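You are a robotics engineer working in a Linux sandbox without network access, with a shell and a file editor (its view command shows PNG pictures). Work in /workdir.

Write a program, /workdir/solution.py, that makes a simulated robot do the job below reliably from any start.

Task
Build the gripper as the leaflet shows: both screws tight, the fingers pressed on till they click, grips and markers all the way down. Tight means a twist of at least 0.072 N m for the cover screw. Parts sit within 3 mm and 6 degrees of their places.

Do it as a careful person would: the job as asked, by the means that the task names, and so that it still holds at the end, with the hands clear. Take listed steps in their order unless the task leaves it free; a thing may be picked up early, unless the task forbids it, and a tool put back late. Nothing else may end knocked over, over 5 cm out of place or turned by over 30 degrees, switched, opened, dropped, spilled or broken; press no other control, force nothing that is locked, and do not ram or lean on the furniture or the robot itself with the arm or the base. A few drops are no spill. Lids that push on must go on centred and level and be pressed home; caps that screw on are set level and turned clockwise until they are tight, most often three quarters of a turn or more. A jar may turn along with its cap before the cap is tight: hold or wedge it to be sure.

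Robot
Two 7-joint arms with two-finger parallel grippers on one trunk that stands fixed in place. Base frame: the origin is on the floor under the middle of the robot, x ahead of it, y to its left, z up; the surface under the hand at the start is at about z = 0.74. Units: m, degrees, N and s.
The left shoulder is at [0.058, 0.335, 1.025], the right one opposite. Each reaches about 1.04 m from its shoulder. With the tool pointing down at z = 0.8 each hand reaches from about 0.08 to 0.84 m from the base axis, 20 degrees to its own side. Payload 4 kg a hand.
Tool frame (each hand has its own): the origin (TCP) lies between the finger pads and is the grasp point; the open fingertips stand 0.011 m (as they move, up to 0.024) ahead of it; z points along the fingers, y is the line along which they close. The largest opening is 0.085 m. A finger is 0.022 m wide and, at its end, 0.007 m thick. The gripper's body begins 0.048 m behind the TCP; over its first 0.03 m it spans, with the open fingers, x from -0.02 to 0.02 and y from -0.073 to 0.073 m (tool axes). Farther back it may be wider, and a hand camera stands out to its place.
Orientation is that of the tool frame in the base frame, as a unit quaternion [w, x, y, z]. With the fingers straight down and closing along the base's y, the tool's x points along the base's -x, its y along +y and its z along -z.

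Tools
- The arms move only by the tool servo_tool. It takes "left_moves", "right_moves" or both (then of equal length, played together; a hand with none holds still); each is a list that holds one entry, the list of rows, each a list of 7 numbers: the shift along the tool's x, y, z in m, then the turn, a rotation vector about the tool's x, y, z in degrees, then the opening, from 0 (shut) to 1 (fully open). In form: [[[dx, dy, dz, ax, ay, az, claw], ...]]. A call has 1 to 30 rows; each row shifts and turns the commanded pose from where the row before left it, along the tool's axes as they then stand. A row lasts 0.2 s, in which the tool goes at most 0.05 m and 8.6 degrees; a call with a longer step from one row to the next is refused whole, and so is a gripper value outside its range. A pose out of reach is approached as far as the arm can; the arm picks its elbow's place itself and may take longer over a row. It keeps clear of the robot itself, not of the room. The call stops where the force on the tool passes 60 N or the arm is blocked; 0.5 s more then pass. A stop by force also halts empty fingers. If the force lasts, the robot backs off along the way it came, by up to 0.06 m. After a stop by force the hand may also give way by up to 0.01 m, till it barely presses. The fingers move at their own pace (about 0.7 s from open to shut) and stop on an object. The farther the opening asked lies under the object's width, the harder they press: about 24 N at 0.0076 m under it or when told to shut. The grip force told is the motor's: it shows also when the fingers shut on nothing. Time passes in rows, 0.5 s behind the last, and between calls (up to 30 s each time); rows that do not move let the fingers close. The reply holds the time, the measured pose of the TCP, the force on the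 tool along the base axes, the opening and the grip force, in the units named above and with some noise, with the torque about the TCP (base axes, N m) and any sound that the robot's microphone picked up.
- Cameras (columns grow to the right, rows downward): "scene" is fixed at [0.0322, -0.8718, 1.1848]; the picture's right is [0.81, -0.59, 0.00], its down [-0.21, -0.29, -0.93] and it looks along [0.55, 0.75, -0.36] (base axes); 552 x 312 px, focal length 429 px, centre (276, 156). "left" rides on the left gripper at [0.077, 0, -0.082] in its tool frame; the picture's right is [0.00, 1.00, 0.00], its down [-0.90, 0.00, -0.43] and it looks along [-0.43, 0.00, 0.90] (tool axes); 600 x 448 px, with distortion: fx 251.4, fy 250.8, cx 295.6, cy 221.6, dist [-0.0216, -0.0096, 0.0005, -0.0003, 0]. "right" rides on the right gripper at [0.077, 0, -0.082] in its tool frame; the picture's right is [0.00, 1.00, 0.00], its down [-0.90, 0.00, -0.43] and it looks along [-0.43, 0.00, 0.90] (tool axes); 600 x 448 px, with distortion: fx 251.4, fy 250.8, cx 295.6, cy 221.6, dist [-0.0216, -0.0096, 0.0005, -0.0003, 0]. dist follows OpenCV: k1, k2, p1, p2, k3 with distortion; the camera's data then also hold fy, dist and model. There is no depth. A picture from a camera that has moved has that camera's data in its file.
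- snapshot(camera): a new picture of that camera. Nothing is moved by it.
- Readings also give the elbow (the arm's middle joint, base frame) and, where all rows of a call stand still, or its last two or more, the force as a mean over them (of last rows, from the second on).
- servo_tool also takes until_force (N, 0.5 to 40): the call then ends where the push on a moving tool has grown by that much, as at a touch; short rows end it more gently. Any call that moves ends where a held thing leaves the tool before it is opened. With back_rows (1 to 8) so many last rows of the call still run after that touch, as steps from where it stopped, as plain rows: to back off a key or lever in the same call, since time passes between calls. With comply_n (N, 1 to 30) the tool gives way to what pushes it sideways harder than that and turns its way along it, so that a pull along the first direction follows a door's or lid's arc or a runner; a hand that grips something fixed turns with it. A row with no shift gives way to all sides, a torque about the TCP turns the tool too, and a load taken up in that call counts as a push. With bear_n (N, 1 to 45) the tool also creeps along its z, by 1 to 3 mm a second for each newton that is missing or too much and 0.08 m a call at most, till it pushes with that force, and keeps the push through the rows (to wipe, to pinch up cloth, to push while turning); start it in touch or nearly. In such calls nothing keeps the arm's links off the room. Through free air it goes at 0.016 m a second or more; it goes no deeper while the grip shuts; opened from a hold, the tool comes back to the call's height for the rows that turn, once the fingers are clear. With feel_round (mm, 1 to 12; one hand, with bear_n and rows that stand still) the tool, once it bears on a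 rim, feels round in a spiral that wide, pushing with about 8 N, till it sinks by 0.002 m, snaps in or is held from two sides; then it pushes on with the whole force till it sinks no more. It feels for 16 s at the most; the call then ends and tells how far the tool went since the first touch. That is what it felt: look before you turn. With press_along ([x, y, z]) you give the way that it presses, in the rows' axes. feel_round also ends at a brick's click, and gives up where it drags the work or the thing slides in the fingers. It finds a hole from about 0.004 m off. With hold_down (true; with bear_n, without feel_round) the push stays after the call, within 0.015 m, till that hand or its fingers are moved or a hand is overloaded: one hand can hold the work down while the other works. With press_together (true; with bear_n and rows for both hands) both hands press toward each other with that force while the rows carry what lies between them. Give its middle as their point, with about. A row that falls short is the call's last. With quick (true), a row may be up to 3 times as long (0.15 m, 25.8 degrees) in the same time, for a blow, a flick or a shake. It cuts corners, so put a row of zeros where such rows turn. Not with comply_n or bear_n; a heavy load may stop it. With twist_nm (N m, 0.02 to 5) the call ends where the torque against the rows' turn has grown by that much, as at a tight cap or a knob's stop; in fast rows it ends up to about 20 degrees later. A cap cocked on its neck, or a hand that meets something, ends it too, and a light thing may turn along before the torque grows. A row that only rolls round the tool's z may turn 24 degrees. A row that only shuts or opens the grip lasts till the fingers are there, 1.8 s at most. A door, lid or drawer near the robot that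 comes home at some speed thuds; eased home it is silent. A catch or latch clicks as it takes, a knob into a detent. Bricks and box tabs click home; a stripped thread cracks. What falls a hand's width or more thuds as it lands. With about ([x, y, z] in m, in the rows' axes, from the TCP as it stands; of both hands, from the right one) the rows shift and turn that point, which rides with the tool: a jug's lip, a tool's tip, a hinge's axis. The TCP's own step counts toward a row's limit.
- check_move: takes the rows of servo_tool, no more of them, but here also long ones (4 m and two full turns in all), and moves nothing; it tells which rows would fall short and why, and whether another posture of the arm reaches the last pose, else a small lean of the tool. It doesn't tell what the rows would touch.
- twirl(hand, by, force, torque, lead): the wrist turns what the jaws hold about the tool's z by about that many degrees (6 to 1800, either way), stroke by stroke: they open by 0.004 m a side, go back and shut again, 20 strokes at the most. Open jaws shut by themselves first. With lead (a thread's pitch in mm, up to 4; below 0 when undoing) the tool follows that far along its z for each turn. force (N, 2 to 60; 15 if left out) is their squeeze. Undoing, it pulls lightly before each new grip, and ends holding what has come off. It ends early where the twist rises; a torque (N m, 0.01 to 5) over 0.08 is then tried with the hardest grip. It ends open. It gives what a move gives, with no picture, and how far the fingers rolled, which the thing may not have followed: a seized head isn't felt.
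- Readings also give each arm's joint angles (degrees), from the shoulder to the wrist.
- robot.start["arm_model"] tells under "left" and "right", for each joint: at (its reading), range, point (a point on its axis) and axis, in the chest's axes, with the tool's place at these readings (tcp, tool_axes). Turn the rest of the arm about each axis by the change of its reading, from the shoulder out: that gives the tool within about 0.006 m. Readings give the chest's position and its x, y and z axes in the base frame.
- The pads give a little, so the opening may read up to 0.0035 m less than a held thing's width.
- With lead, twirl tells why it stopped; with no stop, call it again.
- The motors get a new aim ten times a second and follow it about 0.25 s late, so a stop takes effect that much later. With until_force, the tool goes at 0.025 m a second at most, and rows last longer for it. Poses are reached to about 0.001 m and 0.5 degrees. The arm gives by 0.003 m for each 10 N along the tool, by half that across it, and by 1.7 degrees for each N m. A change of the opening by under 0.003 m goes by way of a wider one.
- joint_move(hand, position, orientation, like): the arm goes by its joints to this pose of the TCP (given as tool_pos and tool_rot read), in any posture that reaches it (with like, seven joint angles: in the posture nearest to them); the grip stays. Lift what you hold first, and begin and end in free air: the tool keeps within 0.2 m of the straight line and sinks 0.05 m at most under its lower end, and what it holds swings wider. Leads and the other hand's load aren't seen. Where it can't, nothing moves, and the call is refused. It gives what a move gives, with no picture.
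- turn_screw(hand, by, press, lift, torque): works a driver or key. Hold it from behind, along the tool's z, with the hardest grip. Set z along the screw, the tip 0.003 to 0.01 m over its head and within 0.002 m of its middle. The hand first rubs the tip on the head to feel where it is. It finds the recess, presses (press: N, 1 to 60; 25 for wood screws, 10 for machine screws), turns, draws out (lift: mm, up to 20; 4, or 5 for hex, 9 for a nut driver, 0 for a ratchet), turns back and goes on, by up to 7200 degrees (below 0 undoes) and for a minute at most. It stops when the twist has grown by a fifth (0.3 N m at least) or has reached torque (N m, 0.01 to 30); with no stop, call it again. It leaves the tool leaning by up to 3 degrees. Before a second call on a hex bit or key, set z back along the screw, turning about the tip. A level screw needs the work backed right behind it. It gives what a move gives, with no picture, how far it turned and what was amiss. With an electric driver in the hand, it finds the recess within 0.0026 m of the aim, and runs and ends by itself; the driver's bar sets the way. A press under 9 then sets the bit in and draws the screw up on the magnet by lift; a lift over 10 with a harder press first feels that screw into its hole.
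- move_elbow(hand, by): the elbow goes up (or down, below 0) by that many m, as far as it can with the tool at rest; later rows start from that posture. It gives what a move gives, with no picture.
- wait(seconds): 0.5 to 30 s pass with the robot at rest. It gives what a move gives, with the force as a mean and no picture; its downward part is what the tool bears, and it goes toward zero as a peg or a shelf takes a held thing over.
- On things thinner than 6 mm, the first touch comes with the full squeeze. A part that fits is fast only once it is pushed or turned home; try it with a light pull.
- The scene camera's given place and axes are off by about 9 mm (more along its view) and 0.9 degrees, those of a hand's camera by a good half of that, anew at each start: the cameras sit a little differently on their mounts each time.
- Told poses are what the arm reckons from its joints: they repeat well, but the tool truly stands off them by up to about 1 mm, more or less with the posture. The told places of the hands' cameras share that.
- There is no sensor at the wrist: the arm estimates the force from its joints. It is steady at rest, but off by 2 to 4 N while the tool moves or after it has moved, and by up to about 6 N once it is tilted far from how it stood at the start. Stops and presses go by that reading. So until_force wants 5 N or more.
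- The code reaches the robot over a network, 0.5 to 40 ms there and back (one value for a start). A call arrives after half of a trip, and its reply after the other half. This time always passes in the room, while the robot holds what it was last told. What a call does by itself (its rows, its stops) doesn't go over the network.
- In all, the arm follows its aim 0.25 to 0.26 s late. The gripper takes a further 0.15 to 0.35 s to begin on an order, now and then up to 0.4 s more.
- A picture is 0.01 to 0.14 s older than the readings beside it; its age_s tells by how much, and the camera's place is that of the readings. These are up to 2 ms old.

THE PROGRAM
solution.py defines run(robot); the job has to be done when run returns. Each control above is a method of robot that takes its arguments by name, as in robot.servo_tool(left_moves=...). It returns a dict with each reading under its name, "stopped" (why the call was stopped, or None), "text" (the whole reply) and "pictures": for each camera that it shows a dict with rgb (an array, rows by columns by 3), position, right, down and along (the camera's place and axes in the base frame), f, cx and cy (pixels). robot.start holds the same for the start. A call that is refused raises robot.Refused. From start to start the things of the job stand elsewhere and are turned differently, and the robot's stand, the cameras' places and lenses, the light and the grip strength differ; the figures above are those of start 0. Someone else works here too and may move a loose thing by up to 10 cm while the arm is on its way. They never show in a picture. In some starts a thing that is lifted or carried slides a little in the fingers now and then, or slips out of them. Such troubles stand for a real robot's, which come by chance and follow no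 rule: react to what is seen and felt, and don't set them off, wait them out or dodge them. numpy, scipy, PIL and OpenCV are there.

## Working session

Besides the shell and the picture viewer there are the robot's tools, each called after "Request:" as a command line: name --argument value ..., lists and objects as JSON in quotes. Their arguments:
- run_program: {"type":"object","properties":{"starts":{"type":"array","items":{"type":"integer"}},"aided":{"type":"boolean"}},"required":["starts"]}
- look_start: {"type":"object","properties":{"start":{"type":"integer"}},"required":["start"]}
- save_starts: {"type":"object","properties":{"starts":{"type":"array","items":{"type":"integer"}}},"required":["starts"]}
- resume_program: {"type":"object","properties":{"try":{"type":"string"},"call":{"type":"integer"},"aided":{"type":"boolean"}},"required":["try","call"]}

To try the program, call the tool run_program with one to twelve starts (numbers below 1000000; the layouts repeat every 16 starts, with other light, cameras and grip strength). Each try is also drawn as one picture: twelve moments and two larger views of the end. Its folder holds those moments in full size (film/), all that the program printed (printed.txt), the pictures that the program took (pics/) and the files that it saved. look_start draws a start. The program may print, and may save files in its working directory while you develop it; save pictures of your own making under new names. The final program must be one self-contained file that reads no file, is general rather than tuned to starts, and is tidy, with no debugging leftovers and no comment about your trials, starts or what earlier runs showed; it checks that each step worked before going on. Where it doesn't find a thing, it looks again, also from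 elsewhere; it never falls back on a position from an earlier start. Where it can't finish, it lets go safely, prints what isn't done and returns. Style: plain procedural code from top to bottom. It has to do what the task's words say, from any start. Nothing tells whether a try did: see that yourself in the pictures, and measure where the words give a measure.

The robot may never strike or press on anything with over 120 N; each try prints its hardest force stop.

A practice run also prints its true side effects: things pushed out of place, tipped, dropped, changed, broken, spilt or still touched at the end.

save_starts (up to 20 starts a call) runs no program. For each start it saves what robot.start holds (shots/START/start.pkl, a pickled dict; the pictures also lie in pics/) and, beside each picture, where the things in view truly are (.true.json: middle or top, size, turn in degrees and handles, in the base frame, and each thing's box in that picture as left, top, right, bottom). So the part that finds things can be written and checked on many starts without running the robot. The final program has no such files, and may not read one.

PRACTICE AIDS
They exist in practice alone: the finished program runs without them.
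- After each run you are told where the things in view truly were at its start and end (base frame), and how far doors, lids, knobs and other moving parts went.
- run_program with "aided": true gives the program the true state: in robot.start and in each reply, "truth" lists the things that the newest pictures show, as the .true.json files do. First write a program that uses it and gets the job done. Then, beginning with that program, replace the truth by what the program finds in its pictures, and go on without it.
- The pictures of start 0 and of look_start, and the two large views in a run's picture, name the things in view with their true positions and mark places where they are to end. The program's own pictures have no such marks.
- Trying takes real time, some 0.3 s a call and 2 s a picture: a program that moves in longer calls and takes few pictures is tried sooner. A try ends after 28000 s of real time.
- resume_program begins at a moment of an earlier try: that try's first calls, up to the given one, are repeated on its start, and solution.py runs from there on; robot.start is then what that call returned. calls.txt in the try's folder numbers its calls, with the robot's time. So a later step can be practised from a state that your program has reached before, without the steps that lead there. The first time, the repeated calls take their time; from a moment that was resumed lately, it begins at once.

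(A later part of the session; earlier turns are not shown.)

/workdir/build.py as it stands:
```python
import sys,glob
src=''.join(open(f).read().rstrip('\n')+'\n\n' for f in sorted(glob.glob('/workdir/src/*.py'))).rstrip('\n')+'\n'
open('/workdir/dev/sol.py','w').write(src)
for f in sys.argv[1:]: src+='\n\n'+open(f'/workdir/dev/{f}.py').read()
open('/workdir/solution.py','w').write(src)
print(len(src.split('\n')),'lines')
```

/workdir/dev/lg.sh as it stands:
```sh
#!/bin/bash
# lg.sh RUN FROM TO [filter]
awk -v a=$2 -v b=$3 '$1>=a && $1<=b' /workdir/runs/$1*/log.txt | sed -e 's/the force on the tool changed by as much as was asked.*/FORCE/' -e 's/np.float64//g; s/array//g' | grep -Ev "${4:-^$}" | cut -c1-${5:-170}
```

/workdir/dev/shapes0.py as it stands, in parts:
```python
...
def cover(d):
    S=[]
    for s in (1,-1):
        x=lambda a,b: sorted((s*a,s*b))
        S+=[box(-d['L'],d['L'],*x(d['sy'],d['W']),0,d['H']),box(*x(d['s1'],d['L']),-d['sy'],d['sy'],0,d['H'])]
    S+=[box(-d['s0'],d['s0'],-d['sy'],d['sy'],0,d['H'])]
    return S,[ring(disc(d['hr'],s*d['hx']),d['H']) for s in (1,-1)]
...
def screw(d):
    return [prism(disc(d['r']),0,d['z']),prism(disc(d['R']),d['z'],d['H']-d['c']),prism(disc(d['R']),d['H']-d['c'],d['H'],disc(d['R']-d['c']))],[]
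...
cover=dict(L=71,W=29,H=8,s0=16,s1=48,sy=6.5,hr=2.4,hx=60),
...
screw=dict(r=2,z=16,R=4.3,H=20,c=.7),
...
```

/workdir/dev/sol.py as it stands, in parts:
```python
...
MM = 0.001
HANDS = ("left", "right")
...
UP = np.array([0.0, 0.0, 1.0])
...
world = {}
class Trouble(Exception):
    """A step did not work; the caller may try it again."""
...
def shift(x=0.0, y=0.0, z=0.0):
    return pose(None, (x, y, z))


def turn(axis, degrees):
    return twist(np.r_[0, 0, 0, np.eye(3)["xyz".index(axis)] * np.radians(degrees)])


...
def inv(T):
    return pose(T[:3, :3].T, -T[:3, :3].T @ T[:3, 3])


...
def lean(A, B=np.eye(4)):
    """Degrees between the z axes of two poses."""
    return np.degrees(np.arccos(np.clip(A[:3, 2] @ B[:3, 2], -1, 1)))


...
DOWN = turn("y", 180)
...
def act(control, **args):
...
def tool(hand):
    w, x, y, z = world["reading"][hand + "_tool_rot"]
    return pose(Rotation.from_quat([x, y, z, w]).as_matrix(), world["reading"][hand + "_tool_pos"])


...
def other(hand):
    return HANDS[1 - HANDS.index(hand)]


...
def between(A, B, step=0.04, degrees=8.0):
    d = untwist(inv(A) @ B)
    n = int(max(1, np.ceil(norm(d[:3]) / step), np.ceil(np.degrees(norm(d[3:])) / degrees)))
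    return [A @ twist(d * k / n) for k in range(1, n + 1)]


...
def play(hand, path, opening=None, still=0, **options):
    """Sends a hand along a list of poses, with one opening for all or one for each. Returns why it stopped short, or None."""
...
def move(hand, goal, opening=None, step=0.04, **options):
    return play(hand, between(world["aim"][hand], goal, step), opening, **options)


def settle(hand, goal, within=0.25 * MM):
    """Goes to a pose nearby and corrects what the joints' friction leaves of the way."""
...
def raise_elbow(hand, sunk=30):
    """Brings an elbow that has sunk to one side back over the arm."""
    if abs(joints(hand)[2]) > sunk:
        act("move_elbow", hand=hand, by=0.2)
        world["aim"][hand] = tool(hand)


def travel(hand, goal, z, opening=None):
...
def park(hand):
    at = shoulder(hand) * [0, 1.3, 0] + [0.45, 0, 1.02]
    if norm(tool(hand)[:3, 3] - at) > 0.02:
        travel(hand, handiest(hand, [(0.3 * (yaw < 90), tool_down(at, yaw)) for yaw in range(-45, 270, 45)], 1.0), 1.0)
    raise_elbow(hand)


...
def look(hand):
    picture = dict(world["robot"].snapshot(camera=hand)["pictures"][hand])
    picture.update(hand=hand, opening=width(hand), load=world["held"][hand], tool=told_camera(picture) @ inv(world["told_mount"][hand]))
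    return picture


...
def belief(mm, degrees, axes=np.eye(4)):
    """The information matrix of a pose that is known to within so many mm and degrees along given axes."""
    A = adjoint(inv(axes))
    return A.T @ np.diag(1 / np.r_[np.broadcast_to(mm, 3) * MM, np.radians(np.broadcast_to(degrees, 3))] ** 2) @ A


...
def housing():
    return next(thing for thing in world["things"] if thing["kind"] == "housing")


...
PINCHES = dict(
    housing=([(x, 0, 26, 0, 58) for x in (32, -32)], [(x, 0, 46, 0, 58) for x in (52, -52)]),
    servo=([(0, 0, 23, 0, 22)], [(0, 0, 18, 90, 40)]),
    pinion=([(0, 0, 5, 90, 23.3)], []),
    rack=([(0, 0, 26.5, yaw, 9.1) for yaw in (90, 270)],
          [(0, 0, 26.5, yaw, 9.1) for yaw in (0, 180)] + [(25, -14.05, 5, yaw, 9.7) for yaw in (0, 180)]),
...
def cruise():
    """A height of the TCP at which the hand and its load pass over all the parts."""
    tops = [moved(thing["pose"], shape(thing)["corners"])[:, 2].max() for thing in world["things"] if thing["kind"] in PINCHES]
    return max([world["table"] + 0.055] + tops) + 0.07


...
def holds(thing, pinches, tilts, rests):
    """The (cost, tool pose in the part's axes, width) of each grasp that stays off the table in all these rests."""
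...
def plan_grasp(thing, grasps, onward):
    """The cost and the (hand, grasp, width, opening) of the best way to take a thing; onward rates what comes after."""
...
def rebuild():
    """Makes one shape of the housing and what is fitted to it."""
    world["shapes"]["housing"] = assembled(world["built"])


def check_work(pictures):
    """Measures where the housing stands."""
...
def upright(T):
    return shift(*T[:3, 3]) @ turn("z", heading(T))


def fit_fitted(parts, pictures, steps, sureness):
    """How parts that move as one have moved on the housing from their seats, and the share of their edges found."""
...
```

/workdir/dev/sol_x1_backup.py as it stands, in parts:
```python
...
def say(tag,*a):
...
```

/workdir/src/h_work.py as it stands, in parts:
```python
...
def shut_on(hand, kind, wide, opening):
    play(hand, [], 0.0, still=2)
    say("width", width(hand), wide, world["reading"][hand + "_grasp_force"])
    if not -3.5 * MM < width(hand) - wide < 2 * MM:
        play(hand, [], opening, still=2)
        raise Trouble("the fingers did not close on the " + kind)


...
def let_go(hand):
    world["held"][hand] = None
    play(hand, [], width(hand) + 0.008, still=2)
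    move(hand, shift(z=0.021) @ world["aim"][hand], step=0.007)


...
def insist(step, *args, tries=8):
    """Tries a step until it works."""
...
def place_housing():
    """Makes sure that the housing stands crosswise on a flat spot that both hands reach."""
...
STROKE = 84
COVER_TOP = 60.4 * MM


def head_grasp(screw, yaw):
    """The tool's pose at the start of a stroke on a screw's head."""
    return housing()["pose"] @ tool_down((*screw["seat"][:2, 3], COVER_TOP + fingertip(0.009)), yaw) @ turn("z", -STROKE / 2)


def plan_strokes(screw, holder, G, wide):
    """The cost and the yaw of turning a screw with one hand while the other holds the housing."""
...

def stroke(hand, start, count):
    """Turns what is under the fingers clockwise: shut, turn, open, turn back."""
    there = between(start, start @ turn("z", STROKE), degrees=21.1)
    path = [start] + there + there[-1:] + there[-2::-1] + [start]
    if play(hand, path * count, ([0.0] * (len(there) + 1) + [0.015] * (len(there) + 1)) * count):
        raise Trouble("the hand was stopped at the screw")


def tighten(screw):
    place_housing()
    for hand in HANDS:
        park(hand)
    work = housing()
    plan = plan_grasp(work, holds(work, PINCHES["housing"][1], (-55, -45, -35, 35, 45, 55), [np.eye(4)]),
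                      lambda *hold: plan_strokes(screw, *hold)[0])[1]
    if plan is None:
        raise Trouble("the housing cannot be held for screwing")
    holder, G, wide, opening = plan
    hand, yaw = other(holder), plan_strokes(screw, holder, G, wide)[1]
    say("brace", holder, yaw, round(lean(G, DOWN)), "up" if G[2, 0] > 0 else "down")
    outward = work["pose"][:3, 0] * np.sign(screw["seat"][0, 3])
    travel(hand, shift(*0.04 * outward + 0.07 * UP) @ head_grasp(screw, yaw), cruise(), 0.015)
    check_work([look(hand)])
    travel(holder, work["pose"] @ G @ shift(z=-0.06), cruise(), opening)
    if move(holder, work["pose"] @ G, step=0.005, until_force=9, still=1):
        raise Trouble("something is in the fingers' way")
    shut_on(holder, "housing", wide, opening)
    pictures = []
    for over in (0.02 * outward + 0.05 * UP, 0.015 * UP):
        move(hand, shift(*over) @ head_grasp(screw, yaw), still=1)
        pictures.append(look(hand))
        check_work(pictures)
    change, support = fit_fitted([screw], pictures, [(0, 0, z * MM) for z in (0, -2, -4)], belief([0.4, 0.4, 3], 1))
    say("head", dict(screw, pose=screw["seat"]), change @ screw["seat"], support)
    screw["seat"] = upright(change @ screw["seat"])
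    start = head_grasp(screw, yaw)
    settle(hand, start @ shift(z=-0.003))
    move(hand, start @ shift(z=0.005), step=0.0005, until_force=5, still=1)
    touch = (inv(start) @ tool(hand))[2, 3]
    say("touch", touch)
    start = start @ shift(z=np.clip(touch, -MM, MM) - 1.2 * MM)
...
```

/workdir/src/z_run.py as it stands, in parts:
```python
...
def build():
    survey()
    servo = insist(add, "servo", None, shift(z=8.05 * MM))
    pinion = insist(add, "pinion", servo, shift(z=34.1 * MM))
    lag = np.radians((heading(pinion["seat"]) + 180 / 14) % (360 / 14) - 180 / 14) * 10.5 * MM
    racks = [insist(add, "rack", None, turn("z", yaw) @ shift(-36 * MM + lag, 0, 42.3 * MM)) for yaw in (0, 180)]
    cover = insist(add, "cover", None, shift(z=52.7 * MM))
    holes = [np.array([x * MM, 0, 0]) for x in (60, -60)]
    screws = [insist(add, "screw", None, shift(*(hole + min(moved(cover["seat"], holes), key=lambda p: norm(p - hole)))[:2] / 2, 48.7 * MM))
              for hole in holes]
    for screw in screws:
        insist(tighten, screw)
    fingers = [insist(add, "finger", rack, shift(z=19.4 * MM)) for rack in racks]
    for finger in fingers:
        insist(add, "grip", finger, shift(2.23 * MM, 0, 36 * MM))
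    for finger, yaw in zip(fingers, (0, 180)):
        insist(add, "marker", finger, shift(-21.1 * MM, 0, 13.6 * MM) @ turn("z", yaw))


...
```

```bash
cd /workdir
cp dev/h_x1.py dev/h_driver_exp.py
python - <<'E'
s=open('src/h_work.py').read()
a=s.index('def stroke(hand'); 
s=s[:a]+'''def stroke(hand, start, count):
    """Turns what is under the fingers clockwise: shut, turn, open, turn back. The pads slip once it is tight."""
    there = between(start, start @ turn("z", STROKE), degrees=21.1)
    path = [start] + there + there[-1:] + there[-2::-1] + [start]
    raise_elbow(hand, 45)
    settle(hand, start, 0.4 * MM)
    if play(hand, path * count, ([0.0] * (len(there) + 1) + [0.015] * (len(there) + 1)) * count):
        play(hand, [], 0.015, still=2)


def resists(hand, start, torque):
    """Tells whether the screw under the fingers takes a torque."""
    move(hand, start @ turn("z", 15), 0.015, still=1)
    reply = act("twirl", hand=hand, by=50, force=60, lead=0.7, torque=torque)
    world["aim"][hand] = tool(hand)
    move(hand, start, 0.015, still=1)
    return "torque asked for" in reply["text"]


def check_screw(screw, pictures, drops):
    """Measures a screw's head, which may have sunk by one of several drops (mm)."""
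    change, support = fit_fitted([screw], pictures, [(0, 0, -drop * MM) for drop in drops], belief([0.4, 0.4, 3], 1))
    say("head", dict(screw, pose=screw["seat"]), change @ screw["seat"], support)
    screw["seat"] = upright(change @ screw["seat"])
    rebuild()


def brace(screw):
    """Holds the housing with one hand and brings the other over a screw. Returns that hand and its yaw."""
    place_housing()
    for hand in HANDS:
        park(hand)
    work = housing()
    plan = plan_grasp(work, holds(work, PINCHES["housing"][1], (-55, -45, -35, 35, 45, 55), [np.eye(4)]),
                      lambda *hold: plan_strokes(screw, *hold)[0])[1]
    if plan is None:
        raise Trouble("the housing cannot be held for screwing")
    holder, G, wide, opening = plan
    hand, yaw = other(holder), plan_strokes(screw, holder, G, wide)[1]
    say("brace", holder, yaw, round(lean(G, DOWN)), "up" if G[2, 0] > 0 else "down")
    outward = work["pose"][:3, 0] * np.sign(screw["seat"][0, 3])
    travel(hand, shift(*0.04 * outward + 0.07 * UP) @ head_grasp(screw, yaw), cruise(), 0.015)
    check_work([look(hand)])
    travel(holder, work["pose"] @ G @ shift(z=-0.06), cruise(), opening)
    check_work([look(hand)])
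    if move(holder, work["pose"] @ G, step=0.005, until_force=9, still=1):
        raise Trouble("something is in the fingers' way")
    shut_on(holder, "housing", wide, opening)
    pictures = []
    for over in (0.02 * outward + 0.05 * UP, 0.015 * UP):
        move(hand, shift(*over) @ head_grasp(screw, yaw), still=1)
        pictures.append(look(hand))
        check_work(pictures)
    check_screw(screw, pictures, (0, 2, 4))
    return hand, yaw


def screw_down(screw):
    """Turns a screw down with the fingertips, which just touch the cover. Tells whether they got it tight."""
    hand, yaw = brace(screw)
    start = head_grasp(screw, yaw)
    settle(hand, start @ shift(z=-0.003))
    move(hand, start @ shift(z=0.005), step=0.0005, until_force=5, still=1)
    touch = (inv(start) @ tool(hand))[2, 3]
    say("touch", touch)
    if abs(touch) > 2.5 * MM:
        raise Trouble("the fingers do not get round the screw's head")
    start = start @ shift(z=np.clip(touch, -MM, MM) - 0.2 * MM)
    for batch in range(14):
        stroke(hand, start, 3)
        if batch > 6 and resists(hand, start, SNUG):
            break
    else:
        raise Trouble("the screw does not come down on the cover")
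    stroke(hand, start, 3)
    tight = any(resists(hand, start, TIGHT) for _ in range(2))
    say("tight", batch, tight)
    move(hand, start @ shift(z=-0.015), step=0.005, still=1)
    check_screw(screw, [look(hand)], (0, 2, 4))
    let_go(hand)
    park(hand)
    let_go(other(hand))
    return tight
'''
s=s.replace("COVER_TOP = 60.4 * MM\n","COVER_TOP = 60.4 * MM\nSNUG, TIGHT = 0.045, 0.078\n")
open('src/h_work.py','w').write(s)
s=open('src/z_run.py').read().replace("insist(tighten, screw)","insist(screw_down, screw)")
open('src/z_run.py','w').write(s)
E
grep -E "touch|settle|strokes" runs/021_start*/log.txt | head -8 | cut -c1-200; python build.py h_base
```

```text
runs/021_start1/log.txt:84    > the left tool went since the first touch: [-0.0004, 0.0009, -0.0062]
runs/021_start1/log.txt:296    > the right tool went since the first touch: [0.0004, 0.0003, -0.0079]
runs/021_start1/log.txt:328 touch 0.0001
runs/021_start1/log.txt:340 strokes 0 [59.6481  0.0791 48.2221] 0.47057092 [ 47.5  31.7  14.2 111.6 -11.7  37.9 -75.8] [-0.0719 -0.2016 -0.2004]
runs/021_start1/log.txt:342    > strokes: 1
runs/021_start1/log.txt:346 strokes 1 [5.96773e+01 4.76000e-02 4.73523e+01] 0.3524298 [ 47.6  31.6  14.4 111.6 -11.9  38.1 -75.8] [ 0.2108 -0.2267 -0.9   ]
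runs/021_start1/log.txt:353 strokes 2 [5.96897e+01 3.55000e-02 4.69115e+01] 0.31198004 [ 47.5  31.7  14.1 111.4 -11.6  38.3 -76.3] [-0.3406 -0.0358 -0.6008]
runs/021_start1/log.txt:356 strokes 3 [5.97140e+01 7.20000e-03 4.70651e+01] 0.5328413 [ 47.1  31.7  13.8 111.5 -11.5  38.  -76.1] [-0.1733 -0.5476 -0.4005]
1745 lines
```

Request:
run_program --starts '[0,2,3,4]' --aided true

```text
start 0: the program ran to its end; ended at 1552 s after 797 calls; force stops 0; side effects: none; picture: runs/041_start0/film.png
truly, at the start (base frame, m): gripper housing middle [0.379, -0.022, 0.764], turned 112.0 degrees; servo middle [0.588, 0.139, 0.762], turned -103.0 degrees; pinion middle [0.499, -0.485, 0.745], turned -69.0 degrees; jaw rack middle [0.777, 0.074, 0.757], turned -170.0 degrees; jaw rack middle [0.662, -0.314, 0.757], turned 35.0 degrees; slotted cover middle [0.545, 0.012, 0.744], turned -86.0 degrees; finger grip middle [0.391, 0.106, 0.75], turned -43.0 degrees; finger marker middle [0.421, -0.133, 0.747], turned -39.0 degrees; finger grip middle [0.626, -0.11, 0.752], turned 95.0 degrees; finger marker middle [0.683, -0.191, 0.749], turned -16.0 degrees; cover screw middle [0.592, -0.263, 0.75], turned -119.0 degrees; cover screw middle [0.572, -0.146, 0.75], turned 37.0 degrees; gripper finger middle [0.725, 0.247, 0.765], turned -105.0 degrees; gripper finger middle [0.563, -0.194, 0.767], turned -118.0 degrees; leaflet middle [0.867, -0.183, 0.873], turned -90.0 degrees; cross screwdriver middle [0.641, -0.448, 0.755], turned 177.0 degrees
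truly, at the end (base frame, m): gripper housing middle [0.328, -0.029, 0.764], turned 89.0 degrees; slotted cover middle [0.328, -0.028, 0.795], turned -91.0 degrees; finger grip middle [0.328, -0.063, 0.848], turned -92.0 degrees; finger marker middle [0.329, 0.025, 0.823], turned 89.0 degrees; finger grip middle [0.329, 0.002, 0.848], turned 89.0 degrees; finger marker middle [0.327, -0.086, 0.823], turned 88.0 degrees; cover screw middle [0.329, 0.031, 0.793], turned -179.0 degrees; gripper finger middle [0.329, 0.015, 0.827], turned -91.0 degrees; gripper finger middle [0.327, -0.076, 0.827], turned 88.0 degrees; cross screwdriver middle [0.641, -0.448, 0.755], turned 177.0 degrees; rover battery middle [0.509, -0.68, 0.753], turned -90.0 degrees; rover deck middle [0.649, -0.655, 0.748], turned -90.0 degrees
built 13 calls 797 t 1552 troubles 4 ["321 the fingers do not get round the screw's head", '417 the screw does not come down on the cover', '725 the marker needs another grasp']

start 2: the program ran to its end; ended at 1643 s after 955 calls; force stops 0; side effects: none; picture: runs/041_start2/film.png
truly, at the start (base frame, m): gripper housing middle [0.616, -0.11, 0.766], turned 5.0 degrees; servo middle [0.691, 0.109, 0.762], turned -51.0 degrees; pinion middle [0.365, 0.005, 0.743], turned -134.0 degrees; jaw rack middle [0.551, 0.139, 0.757], turned -54.0 degrees; jaw rack middle [0.429, -0.278, 0.756], turned 162.0 degrees; slotted cover middle [0.685, 0.233, 0.744], turned 100.0 degrees; finger grip middle [0.492, 0.06, 0.752], turned 153.0 degrees; finger marker middle [0.411, -0.342, 0.747], turned 101.0 degrees; finger grip middle [0.506, -0.144, 0.752], turned -15.0 degrees; finger marker middle [0.668, 0.025, 0.749], turned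 132.0 degrees; cover screw middle [0.598, 0.032, 0.75], turned -116.0 degrees; cover screw middle [0.48, -0.11, 0.75], turned 84.0 degrees; gripper finger middle [0.62, -0.021, 0.767], turned -131.0 degrees; gripper finger middle [0.698, -0.23, 0.767], turned 73.0 degrees
truly, at the end (base frame, m): gripper housing middle [0.363, -0.126, 0.764], turned 90.0 degrees; jaw rack middle [0.357, -0.131, 0.797], turned -89.0 degrees; slotted cover middle [0.362, -0.125, 0.795], turned 90.0 degrees; finger grip middle [0.492, 0.06, 0.752], turned 153.0 degrees; finger marker middle [0.411, -0.342, 0.747], turned 101.0 degrees; finger grip middle [0.506, -0.144, 0.752], turned -15.0 degrees; finger marker middle [0.668, 0.025, 0.749], turned 132.0 degrees; cover screw middle [0.363, -0.066, 0.793], turned 10.0 degrees; gripper finger middle [0.386, -0.08, 0.807], turned -97.0 degrees; gripper finger middle [0.362, -0.16, 0.827], turned 88.0 degrees; rover battery middle [0.509, -0.58, 0.753], turned -90.0 degrees; cross screwdriver middle [0.629, -0.376, 0.755], turned 178.0 degrees; rover deck middle [0.649, -0.555, 0.748], turned -90.0 degrees
Not finished: no finger is to be seen
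built 8 calls 955 t 1643 troubles 9 ["322 the fingers do not get round the screw's head", "345 the fingers do not get round the screw's head", '605 the finger does not sit right']

start 3: the program ran to its end; ended at 1329 s after 733 calls; force stops 0; side effects: none; picture: runs/041_start3/film.png
truly, at the start (base frame, m): gripper housing middle [0.603, -0.081, 0.766], turned -96.0 degrees; servo middle [0.479, 0.124, 0.762], turned -161.0 degrees; pinion middle [0.431, -0.096, 0.743], turned -72.0 degrees; jaw rack middle [0.419, 0.05, 0.756], turned 176.0 degrees; jaw rack middle [0.372, -0.285, 0.755], turned -167.0 degrees; slotted cover middle [0.561, 0.107, 0.744], turned 96.0 degrees; finger grip middle [0.642, 0.135, 0.752], turned 78.0 degrees; finger marker middle [0.534, -0.056, 0.749], turned 62.0 degrees; finger grip middle [0.686, 0.142, 0.752], turned 60.0 degrees; finger marker middle [0.542, -0.318, 0.749], turned 64.0 degrees; cover screw middle [0.54, -0.014, 0.75], turned -67.0 degrees; cover screw middle [0.674, -0.036, 0.75], turned 175.0 degrees; gripper finger middle [0.69, 0.326, 0.765], turned 127.0 degrees; gripper finger middle [0.752, 0.232, 0.767], turned 87.0 degrees
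truly, at the end (base frame, m): gripper housing middle [0.333, -0.072, 0.764], turned -90.0 degrees; jaw rack middle [0.339, -0.078, 0.797], turned 90.0 degrees; slotted cover middle [0.333, -0.071, 0.795], turned 90.0 degrees; finger grip middle [0.332, -0.104, 0.848], turned 89.0 degrees; finger marker middle [0.332, -0.127, 0.823], turned 89.0 degrees; finger grip middle [0.332, -0.04, 0.848], turned 90.0 degrees; finger marker middle [0.332, -0.017, 0.823], turned 90.0 degrees; cover screw middle [0.333, -0.012, 0.793], turned -163.0 degrees; cover screw middle [0.332, -0.132, 0.793], turned 82.0 degrees; gripper finger middle [0.332, -0.117, 0.827], turned 89.0 degrees; gripper finger middle [0.332, -0.027, 0.827], turned -90.0 degrees; rover battery middle [0.509, -0.58, 0.753], turned -90.0 degrees; cross screwdriver middle [0.666, -0.396, 0.755], turned 163.0 degrees; rover deck middle [0.649, -0.555, 0.748], turned -90.0 degrees; gear motor middle [0.509, -0.691, 0.751], turned 90.0 degrees; rover wheel middle [0.595, -0.691, 0.772], turned 0.0 degrees
built 13 calls 733 t 1329 troubles 2 ['449 the finger does not go in', '619 the marker is not where it was']

start 4: the program ran to its end; ended at 617 s after 385 calls; force stops 0; side effects: none; picture: runs/041_start4/film.png
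truly, at the start (base frame, m): gripper housing middle [0.45, -0.001, 0.766], turned 18.0 degrees; servo middle [0.453, -0.114, 0.762], turned -145.0 degrees; pinion middle [0.397, -0.099, 0.743], turned 73.0 degrees; jaw rack middle [0.675, 0.029, 0.757], turned -53.0 degrees; jaw rack middle [0.591, 0.005, 0.757], turned 88.0 degrees; slotted cover middle [0.672, 0.15, 0.744], turned 165.0 degrees; finger grip middle [0.45, 0.339, 0.752], turned 113.0 degrees; finger marker middle [0.563, -0.063, 0.749], turned -87.0 degrees; finger grip middle [0.384, 0.285, 0.75], turned 59.0 degrees; finger marker middle [0.754, -0.038, 0.749], turned -13.0 degrees; cover screw middle [0.582, -0.221, 0.75], turned 54.0 degrees; cover screw middle [0.554, -0.361, 0.75], turned 151.0 degrees; gripper finger middle [0.712, -0.109, 0.767], turned 42.0 degrees; gripper finger middle [0.566, 0.305, 0.767], turned -165.0 degrees; cross screwdriver middle [0.709, -0.275, 0.755], turned 170.0 degrees; rover battery middle [0.509, -0.48, 0.753], turned -90.0 degrees
truly, at the end (base frame, m): gripper housing middle [0.381, 0.051, 0.764], turned 89.0 degrees; servo middle [0.381, 0.051, 0.768], turned -92.0 degrees; jaw rack middle [0.387, 0.043, 0.797], turned 89.0 degrees; jaw rack middle [0.376, 0.059, 0.797], turned -93.0 degrees; slotted cover middle [0.382, 0.051, 0.795], turned 89.0 degrees; finger grip middle [0.45, 0.339, 0.752], turned 113.0 degrees; finger marker middle [0.563, -0.063, 0.749], turned -87.0 degrees; finger grip middle [0.384, 0.285, 0.75], turned 59.0 degrees; finger marker middle [0.754, -0.038, 0.749], turned -13.0 degrees; cover screw middle [0.582, -0.221, 0.75], turned 54.0 degrees; cover screw middle [0.382, 0.111, 0.797], turned 154.0 degrees; gripper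 finger middle [0.712, -0.109, 0.767], turned 42.0 degrees; gripper finger middle [0.566, 0.305, 0.767], turned -165.0 degrees; rover battery middle [0.509, -0.48, 0.753], turned -90.0 degrees; gear motor middle [0.509, -0.591, 0.751], turned 90.0 degrees; rover wheel middle [0.596, -0.591, 0.772], turned 0.0 degrees
Not finished: the fingers cannot get at the screw
built 6 calls 385 t 617 troubles 11 ['122 the fingers did not close on the rack', '126 the rack is not where it was', '276 the screw does not sit right']
```

```bash
cd /workdir; for d in runs/041*; do echo $d; grep -E "=====|TROUBLE|tight|touch |END|recover" $d/log.txt | grep -v "first touch" | cut -c1-150; done
```

```text
runs/041_start0
26 ========= add servo t 29.2 cpu 87 MB 292
76 ========= add pinion t 127.5 cpu 90 MB 292
105 ========= add rack t 163.2 cpu 92 MB 292
136 ========= add rack t 198.1 cpu 94 MB 292
185 ========= add cover t 272.3 cpu 99 MB 292
212 ========= add screw t 310.4 cpu 102 MB 292
258 ========= add screw t 366.5 cpu 111 MB 292
303 ========= screw_down  t 432.3 cpu 119 MB 298
321 touch -0.003
321 TROUBLE the fingers do not get round the screw's head @ insist screw_down
345 touch 0.0002
417 TROUBLE the screw does not come down on the cover @ insist screw_down
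440 touch -0.0001
488 tight 7 False
495 ========= screw_down  t 990.4 cpu 147 MB 300
513 touch -0.0002
573 tight 8 False
581 ========= add finger t 1237.4 cpu 155 MB 300
614 ========= add finger t 1284.6 cpu 159 MB 317
647 ========= add grip t 1330.0 cpu 164 MB 334
694 ========= add grip t 1392.4 cpu 174 MB 342
723 ========= add marker t 1437.3 cpu 181 MB 349
725 TROUBLE the marker needs another grasp @ insist add fetch pick grasp
729 TROUBLE the marker needs another grasp @ insist add fetch pick grasp
765 ========= add marker t 1501.6 cpu 190 MB 356
797 END t 1552.1 cpu 197
runs/041_start2
27 ========= add servo t 30.4 cpu 70 MB 287
84 ========= add pinion t 134.9 cpu 73 MB 287
117 ========= add rack t 170.2 cpu 75 MB 287
150 ========= add rack t 208.8 cpu 77 MB 287
181 ========= add cover t 243.5 cpu 79 MB 287
213 ========= add screw t 286.0 cpu 82 MB 287
258 ========= add screw t 344.3 cpu 93 MB 287
304 ========= screw_down  t 410.4 cpu 100 MB 287
322 touch -0.0072
322 TROUBLE the fingers do not get round the screw's head @ insist screw_down
345 touch -0.0089
345 TROUBLE the fingers do not get round the screw's head @ insist screw_down
368 touch -0.0011
437 tight 10 False
444 ========= screw_down  t 742.3 cpu 128 MB 287
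462 touch 0.0001
514 tight 8 False
521 ========= add finger t 970.1 cpu 134 MB 287
550 ========= add finger t 1011.8 cpu 139 MB 303
605 TROUBLE the finger does not sit right @ insist add
654 TROUBLE the finger does not sit right @ insist add
707 TROUBLE the finger does not sit right @ insist add
771 TROUBLE the finger does not sit right @ insist add
775 TROUBLE the finger is not where it was @ insist add fetch pick grasp confirm
840 TROUBLE no finger is to be seen @ insist add fetch search
898 TROUBLE no finger is to be seen @ insist add fetch search
955 END t 1642.8 cpu 219
runs/041_start3
26 ========= add servo t 31.1 cpu 74 MB 292
78 ========= add pinion t 131.2 cpu 77 MB 292
109 ========= add rack t 163.7 cpu 79 MB 292
135 ========= add rack t 193.5 cpu 81 MB 292
162 ========= add cover t 226.2 cpu 83 MB 292
191 ========= add screw t 267.0 cpu 86 MB 292
221 ========= add screw t 306.0 cpu 94 MB 292
258 ========= screw_down  t 355.2 cpu 99 MB 292
277 touch -0.0001
321 tight 8 True
328 ========= screw_down  t 572.7 cpu 107 MB 292
346 touch -0.0004
391 tight 8 True
398 ========= add finger t 802.1 cpu 116 MB 292
449 TROUBLE the finger does not go in @ insist add
488 ========= add finger t 934.2 cpu 130 MB 292
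530 ========= add grip t 997.9 cpu 140 MB 303
573 ========= add grip t 1067.2 cpu 151 MB 311
615 ========= add marker t 1128.5 cpu 162 MB 318
619 TROUBLE the marker is not where it was @ insist add fetch pick grasp confirm
653 ========= add marker t 1180.6 cpu 168 MB 325
733 END t 1328.8 cpu 202
runs/041_start4
27 ========= add servo t 30.9 cpu 70 MB 287
77 ========= add pinion t 124.1 cpu 73 MB 287
108 ========= add rack t 157.5 cpu 75 MB 287
122 TROUBLE the fingers did not close on the rack @ insist add fetch pick grasp shut_on
126 TROUBLE the rack is not where it was @ insist add fetch pick grasp confirm
159 ========= add rack t 223.7 cpu 78 MB 287
195 ========= add cover t 292.0 cpu 93 MB 287
224 ========= add screw t 333.3 cpu 96 MB 287
276 TROUBLE the screw does not sit right @ insist add
280 TROUBLE the screw is not where it was @ insist add fetch pick grasp confirm
328 ========= add screw t 482.8 cpu 116 MB 287
378 TROUBLE the fingers cannot get at the screw @ insist add fetch shift_aside
380 TROUBLE the fingers cannot get at the screw @ insist add fetch shift_aside
382 TROUBLE the fingers cannot get at the screw @ insist add fetch shift_aside
384 TROUBLE the fingers cannot get at the screw @ insist add fetch shift_aside
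384 TROUBLE the fingers cannot get at the screw @ insist add fetch shift_aside
384 TROUBLE the fingers cannot get at the screw @ insist add fetch shift_aside
384 TROUBLE the fingers cannot get at the screw @ insist add fetch shift_aside
385 END t 616.6 cpu 157
```

View /workdir/runs/041_start3/film.png

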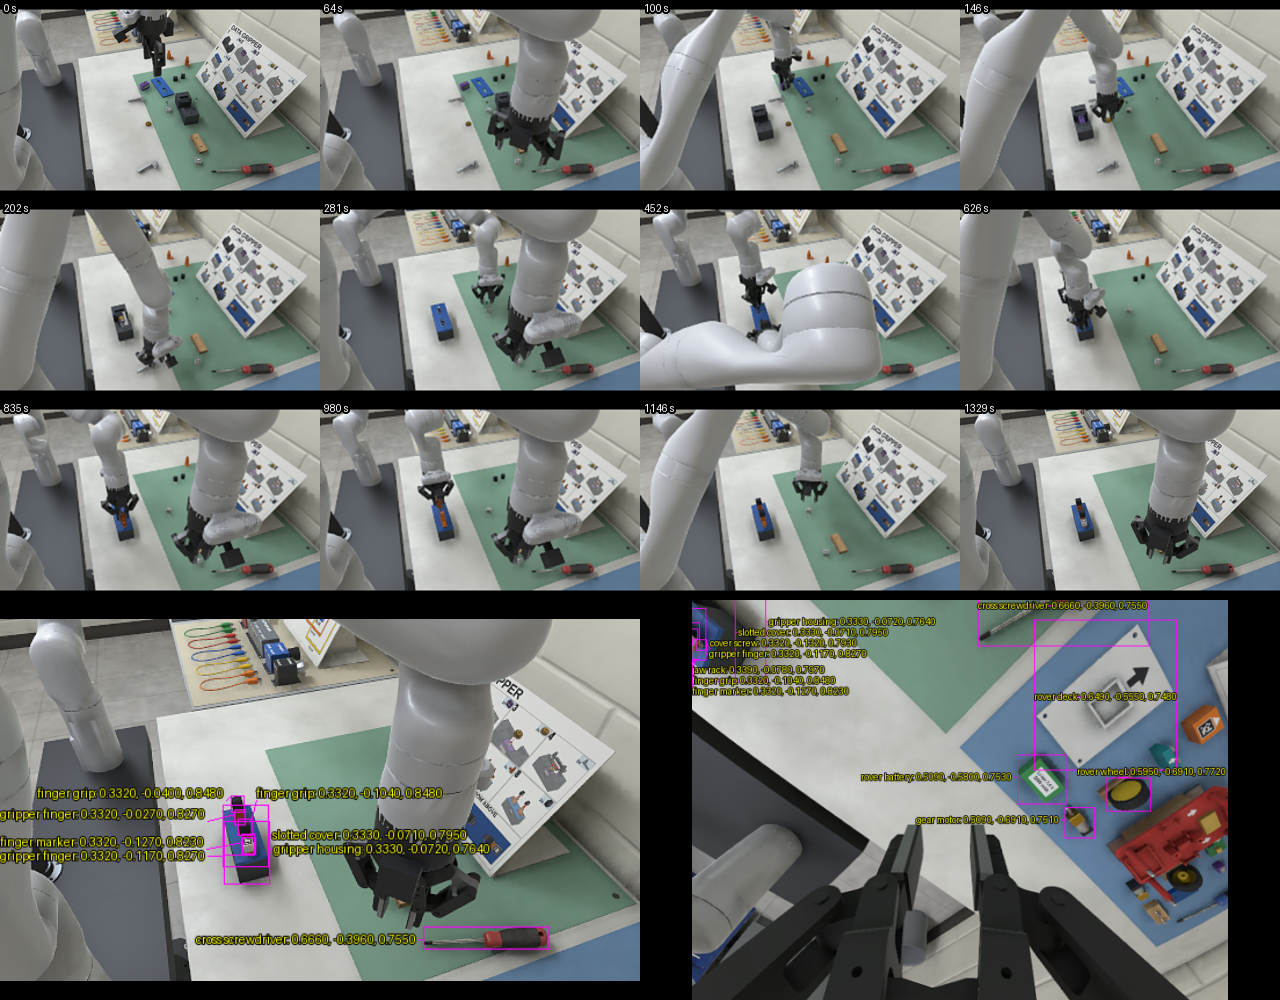

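```bash
cd /workdir; dev/lg.sh 041_start4 224 385 'out of reach|work ' 190 | head -120
```

```text
224 inspect cover sup 0.93 d 0.02 -0.30 -0.47 -0.16 0.17 -0.04 | at 0.02 -0.30 52.23 -0.16 0.17 -0.04
224 ========= add screw t 333.3 cpu 96 MB 287
226 plan screw 1.1636 ('right', (0.0089, 0.030899999999999997), 0)
229 confirm screw sup 0.59 d 2.60 0.53 -0.71 0.48 0.91 12.88 | at 554.96 -361.02 739.03 0.36 0.90 13.21
232 between screw sup 0.56 d -0.15 0.88 -0.68 0.96 0.29 -10.31 | at 554.60 -360.19 738.36 1.19 1.32 2.89
239 width 0.0089 0.0089 36.4
242 hold screw sup 0.61 d -0.85 -0.13 0.00 0.20 -1.63 -0.00 | at -0.66 -0.13 38.54 -126.49 126.50 -1.28
242 confirm housing sup 0.54 d -0.79 -2.34 0.60 -1.58 0.76 -0.37 | at 381.34 48.06 738.86 -1.79 -0.45 88.95
245 hold screw sup 0.65 d 0.24 0.00 0.01 0.00 0.71 0.00 | at -0.42 -0.13 38.55 -126.85 126.85 -0.50
251 entry 0.32 -0.37 13.81 0.07 0.14 -0.26 F [0.0, 1.1, 0.5]
252    > stopped in row 7 (right hand): FORCE
252 down 0.52 -0.46 9.71 0.07 0.14 -0.26 F [-1.0, 0.1, 0.9]
253    > stopped in row 6 (right hand): FORCE
253 pressed 0.62 -0.36 9.71 0.07 0.14 -0.26 F [-2.1, 0.4, 1.0]
256 hold screw sup 0.67 d -0.56 -0.06 0.03 0.09 -1.23 0.00 | at -0.97 -0.20 38.57 -126.19 126.18 -1.75
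256 confirm housing sup 0.51 d -0.17 -0.14 -0.08 -0.29 0.40 0.11 | at 380.51 48.10 738.23 -0.61 0.13 89.07
259 hold screw sup 0.67 d 0.59 0.01 0.02 0.02 1.21 0.00 | at -0.38 -0.19 38.59 -126.79 126.77 -0.40
261 entry -0.04 -0.29 13.18 -0.13 0.08 0.06 F [-1.2, -0.5, 1.2]
262    > stopped in row 14 (right hand): FORCE
262 down -0.36 0.63 1.78 -0.13 0.08 0.06 F [-1.0, -0.2, 1.0]
263    > stopped in row 6 (right hand): FORCE
263 pressed -0.06 0.73 1.78 -0.13 0.08 0.06 F [-1.3, -0.8, 1.1]
269 inspect screw sup 0.52 d -0.12 1.51 3.47 -0.50 -0.39 -0.04 | at 61.52 -0.05 52.17 -0.70 0.09 -90.03
271    > stopped in row 18 (right hand): FORCE
276 inspect screw sup 0.50 d -0.07 1.52 3.32 -0.70 0.03 -0.02 | at 61.53 -0.09 52.02 -0.52 0.57 -90.02
276 TROUBLE the screw does not sit right @ insist add
278 plan screw 0.983 ('right', (0.0089, 0.030899999999999997), 0)
280 confirm screw sup 0.24 d 0.12 0.06 -0.31 -0.73 0.42 -0.77 | at 581.93 -221.91 738.89 -0.10 -0.07 -0.09
280 TROUBLE the screw is not where it was @ insist add fetch pick grasp confirm
282 plan screw 1.4065 ('left', (0.0089, 0.030899999999999997), 0)
286 confirm screw sup 0.60 d -1.46 1.33 0.40 0.51 -0.04 -2.25 | at 379.98 112.00 790.76 -0.12 0.16 -3.25
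289 between screw sup 0.60 d -0.13 -0.06 -0.70 -1.12 -0.44 -2.59 | at 379.84 111.95 790.06 -1.25 -0.25 -5.84
294 width 0.0092 0.0089 37.0
297 hold screw sup 0.54 d 0.06 -0.10 0.07 0.10 0.19 -0.00 | at 0.01 -0.10 38.81 127.13 -127.14 -0.55
297 confirm housing sup 0.69 d -0.36 0.77 0.05 -0.52 1.13 0.22 | at 379.33 48.85 738.32 -1.09 0.57 89.24
300 hold screw sup 0.67 d 0.34 -0.06 0.00 0.07 1.58 -0.01 | at 0.35 -0.16 38.81 126.36 -126.38 -2.37
306 entry 0.43 -0.36 12.85 -0.33 -0.04 -0.17 F [-0.2, 1.3, -0.3]
307    > stopped in row 6 (left hand): FORCE
307 down 0.53 -0.36 11.65 -0.33 -0.04 -0.17 F [-0.7, 1.8, 0.1]
308    > stopped in row 6 (left hand): FORCE
308 pressed 0.53 -0.36 11.65 -0.33 -0.04 -0.17 F [-1.2, 1.0, -1.1]
311 hold screw sup 0.57 d 1.16 -0.18 -0.03 0.20 2.46 -0.01 | at 1.51 -0.34 38.78 125.18 -125.22 -5.25
311 confirm housing sup 0.70 d 0.19 -0.08 -0.45 -0.01 0.55 -0.12 | at 379.35 49.43 737.79 -0.54 0.46 89.41
314 hold screw sup 0.66 d 0.39 0.07 -0.03 -0.06 1.40 0.02 | at 1.90 -0.27 38.75 124.43 -124.45 -6.68
320 entry 0.30 0.44 13.05 0.26 0.03 0.20 F [-0.2, 0.7, -0.5]
321    > stopped in row 12 (left hand): FORCE
321 down 0.09 0.45 3.45 0.26 0.03 0.20 F [-0.3, 1.1, -0.6]
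322    > the left tool went since the first touch: [0.0024, -0.0001, -0.0029]
322 felt 2.66 0.56 0.77 0.83 -0.20 0.02 F [-3.5, 2.2, 3.4]
328 inspect screw sup 0.69 d -0.14 0.60 0.61 -0.98 0.25 0.02 | at 60.61 -0.02 49.31 -0.57 0.96 -89.98
328 ========= add screw t 482.8 cpu 116 MB 287
337 found screw [((0.31), ([0.437, 0.067, 0.742]), 82), ((0.29), ([0.445, 0.108, 0.742]), 82), ((0.24), ([0.445, 0.223, 0.742]), 82)]
376 found screw [((0.38), ([ 0.723, -0.406,  0.748]), 180), ((0.38), ([ 0.712, -0.453,  0.743]), 82), ((0.32), ([ 0.696, -0.462,  0.742]), 82)]
378 plan screw inf None
378 TROUBLE the fingers cannot get at the screw @ insist add fetch shift_aside
380 plan screw inf None
380 TROUBLE the fingers cannot get at the screw @ insist add fetch shift_aside
382 plan screw inf None
382 TROUBLE the fingers cannot get at the screw @ insist add fetch shift_aside
384 plan screw inf None
384 TROUBLE the fingers cannot get at the screw @ insist add fetch shift_aside
384 plan screw inf None
384 TROUBLE the fingers cannot get at the screw @ insist add fetch shift_aside
384 plan screw inf None
384 TROUBLE the fingers cannot get at the screw @ insist add fetch shift_aside
384 plan screw inf None
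384 TROUBLE the fingers cannot get at the screw @ insist add fetch shift_aside
384 plan screw inf None
385 END t 616.6 cpu 157
```

```bash
cd /workdir; dev/lg.sh 041_start2 521 660 'out of reach|work |confirm housing' 170
```

```text
521 ========= add finger t 970.1 cpu 134 MB 287
521 plan finger 0.5309 ('right', (0.017, 0.039), 0)
525 confirm finger sup 0.90 d 0.44 0.02 -0.61 0.19 0.60 -0.15 | at 701.50 -219.87 739.13 -0.45 0.55 72.41
528 between finger sup 0.88 d -0.03 0.04 0.75 -0.08 -0.36 -0.04 | at 701.45 -219.88 739.88 -0.29 0.19 72.37
530 width 0.0168 0.017 28.8
533 hold finger sup 0.84 d -0.26 -0.05 -0.42 0.11 -0.26 0.04 | at 1.65 -0.05 37.71 -0.07 179.91 0.18
533 parent rack sup 0.51 d 2.15 0.44 -0.02 -0.50 0.48 -1.15 | at -32.85 -0.18 42.28 -0.50 0.48 -1.35
536 hold finger sup 0.74 d 0.13 -0.08 -0.26 0.14 -0.14 0.36 | at 1.78 -0.14 37.45 -0.64 179.77 0.40
536 parent rack sup 0.54 d 0.10 0.20 0.01 0.33 0.07 -0.98 | at -32.74 0.01 42.28 -0.18 0.54 -2.33
542 entry -0.01 0.20 15.64 -0.24 0.06 -0.11 F [1.0, -1.4, -0.1]
543    > stopped in row 8 (right hand): FORCE
543 down -0.21 0.30 12.04 -0.25 0.22 -0.11 F [0.0, 0.2, 0.5]
544    > heard: snap
544    > stopped in row 22 (right hand): FORCE
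544 pressed -0.16 -0.18 0.53 -0.24 0.06 -0.11 F [-0.6, 0.1, 2.7]
550 inspect finger sup 0.79 d 0.46 -0.63 -0.13 -0.36 -0.05 -0.11 | at -31.99 -0.54 61.55 -0.36 -0.04 -2.43
550 ========= add finger t 1011.8 cpu 139 MB 303
551 plan finger 0.3832 ('right', (0.017, 0.039), 0)
554 confirm finger sup 0.73 d -0.35 0.33 0.08 -0.07 -0.21 -0.18 | at 613.83 -29.08 738.93 -0.09 0.06 -131.10
557 between finger sup 0.75 d 0.84 -0.11 1.08 0.17 -0.00 -0.08 | at 613.20 -29.64 740.02 -0.00 -0.14 -131.17
564 width 0.0168 0.017 29.1
567 hold finger sup 0.78 d -0.27 0.02 -0.22 -0.18 -0.11 0.52 | at -2.29 0.02 38.26 179.82 0.82 0.26
567 parent rack sup 0.42 d -0.37 -0.00 -0.00 0.00 0.17 1.58 | at 36.81 0.55 42.30 0.26 -0.00 -177.99
570 hold finger sup 0.82 d 0.21 0.01 -0.12 -0.02 0.14 0.07 | at -2.07 0.02 38.13 179.80 0.93 0.03
570 parent rack sup 0.46 d -0.06 -0.21 -0.01 -0.15 -0.29 0.51 | at 36.86 0.77 42.29 -0.20 0.23 -177.48
575 entry -0.17 -0.04 15.99 0.06 0.14 -0.13 F [-0.8, -0.5, 0.1]
576    > stopped in row 6 (right hand): FORCE
576 down -0.48 -0.24 13.58 -0.10 0.15 -0.13 F [-1.3, 0.4, 1.2]
577    > stopped in row 14 (right hand): FORCE
577 pressed -0.93 0.99 13.08 0.06 0.14 -0.13 F [-0.5, 0.3, 3.1]
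580 hold finger sup 0.62 d 0.19 -0.04 -0.12 0.06 0.85 0.57 | at -1.89 -0.02 38.02 179.85 1.82 -1.30
580 parent rack sup 0.45 d -0.14 0.01 -0.00 0.22 0.41 1.03 | at 37.01 0.76 42.28 0.44 -0.10 -176.46
583 hold finger sup 0.90 d 0.24 0.01 -0.05 0.01 0.91 -0.30 | at -1.65 -0.01 37.97 179.86 1.36 -2.73
583 parent rack sup 0.50 d 0.04 -0.05 -0.02 -0.09 -0.08 0.28 | at 36.96 0.81 42.26 0.31 0.03 -176.17
589 entry 0.20 -0.37 14.89 -0.21 -0.06 -0.10 F [-0.2, -0.5, 1.3]
590    > stopped in row 6 (right hand): FORCE
590 down -0.15 0.35 13.39 -0.21 -0.06 -0.10 F [-1.4, -1.2, 0.8]
591    > the right tool went since the first touch: [-0.0013, 0.0037, -0.0146]
591    > stopped in row 2 (right hand): it sank and bears again, or is held from two sides; the commanded pose is now the measured one
591 felt -4.01 -0.72 -1.31 -0.21 -0.22 -0.19 F [-0.4, -0.5, 1.0]
592    > stopped in row 13 (right hand): FORCE
592 pressed -4.20 -0.51 -1.41 -0.21 -0.22 -0.10 F [0.4, -0.8, 1.4]
598 inspect finger sup 0.63 d -3.39 -0.16 -0.62 0.19 -0.32 0.03 | at 40.22 1.19 61.04 -0.48 -0.31 -176.14
600    > stopped in row 22 (right hand): FORCE
605 inspect finger sup 0.61 d -2.83 -0.24 1.93 -0.08 -0.10 0.60 | at 39.64 1.23 63.60 -0.16 0.12 -175.58
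605 TROUBLE the finger does not sit right @ insist add
608 plan finger 0.388 ('right', (0.017, 0.039), 0)
611 confirm finger sup 0.75 d -0.33 -0.11 -1.05 0.06 0.08 -0.14 | at 360.69 -85.55 799.93 -0.03 -0.02 -85.97
614 between finger sup 0.75 d -0.44 -0.03 -1.05 0.10 -0.17 -0.13 | at 360.63 -85.12 798.88 -0.07 -0.23 -86.10
617 width 0.0172 0.017 29.2
620 hold finger sup 0.83 d -0.42 -0.06 0.07 0.10 -0.12 0.59 | at -1.37 -0.06 38.09 -179.90 -0.93 -0.03
620 parent rack sup 0.40 d 2.60 -0.20 -0.00 0.23 -0.07 0.54 | at 34.35 0.84 42.25 0.21 -0.33 -175.63
623 hold finger sup 0.83 d -0.04 -0.00 0.01 0.00 -0.02 0.10 | at -1.41 -0.06 38.09 -179.90 -1.09 -0.06
623 parent rack sup 0.43 d -0.29 -0.01 -0.00 -0.25 0.01 0.53 | at 34.64 0.87 42.25 0.21 0.05 -175.10
624 entry 0.06 -0.20 15.93 -0.16 -0.05 -0.10 F [-0.3, -0.1, 2.3]
625    > stopped in row 6 (right hand): FORCE
625 down -0.02 0.01 14.03 -0.16 -0.05 -0.10 F [-0.9, -0.1, 1.8]
626    > stopped in row 14 (right hand): FORCE
626 pressed -0.89 0.69 13.33 0.17 0.10 -0.02 F [0.0, 0.9, 1.7]
629 hold finger sup 0.54 d 0.17 0.00 -0.09 -0.06 0.09 0.57 | at -1.24 -0.06 38.00 -179.95 -1.98 0.08
629 parent rack sup 0.42 d -2.10 0.05 -0.01 0.08 -0.16 0.10 | at 36.73 1.00 42.25 -0.03 -0.08 -175.00
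632 hold finger sup 0.55 d 0.28 -0.05 -0.08 -0.01 0.91 0.51 | at -0.96 -0.11 37.92 -179.93 -2.78 1.52
632 parent rack sup 0.45 d 0.04 0.24 -0.01 0.01 -0.08 0.01 | at 36.71 0.75 42.24 -0.15 -0.11 -174.99
638 entry -0.26 0.05 16.02 0.16 -0.20 -0.05 F [-0.3, -1.7, -0.5]
639    > stopped in row 6 (right hand): FORCE
639 down 0.05 0.12 13.72 0.16 -0.20 -0.05 F [-0.3, -0.3, 0.9]
640    > the right tool went since the first touch: [-0.0016, 0.0023, -0.0144]
640    > stopped in row 2 (right hand): it sank and bears again, or is held from two sides; the commanded pose is now the measured one
640 felt -2.98 -0.96 -0.76 0.02 0.45 -0.13 F [0.4, 0.2, 1.4]
641    > stopped in row 13 (right hand): FORCE
641 pressed -3.15 -0.55 -0.86 0.02 0.45 -0.13 F [-0.5, -0.8, 1.1]
647 inspect finger sup 0.68 d -3.00 -0.55 -1.13 0.16 -0.28 0.66 | at 39.71 1.61 60.51 -0.42 -0.27 -174.33
649    > stopped in row 21 (right hand): FORCE
654 inspect finger sup 0.65 d -2.87 -0.62 -0.32 0.02 -0.03 1.56 | at 39.57 1.66 61.32 -0.05 -0.04 -173.43
654 TROUBLE the finger does not sit right @ insist add
657 plan finger 0.2828 ('right', (0.017, 0.039), 0)
660 confirm finger sup 0.82 d 0.00 -0.06 0.29 0.13 -0.09 0.01 | at 360.39 -85.61 799.39 0.01 -0.21 -83.75
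```

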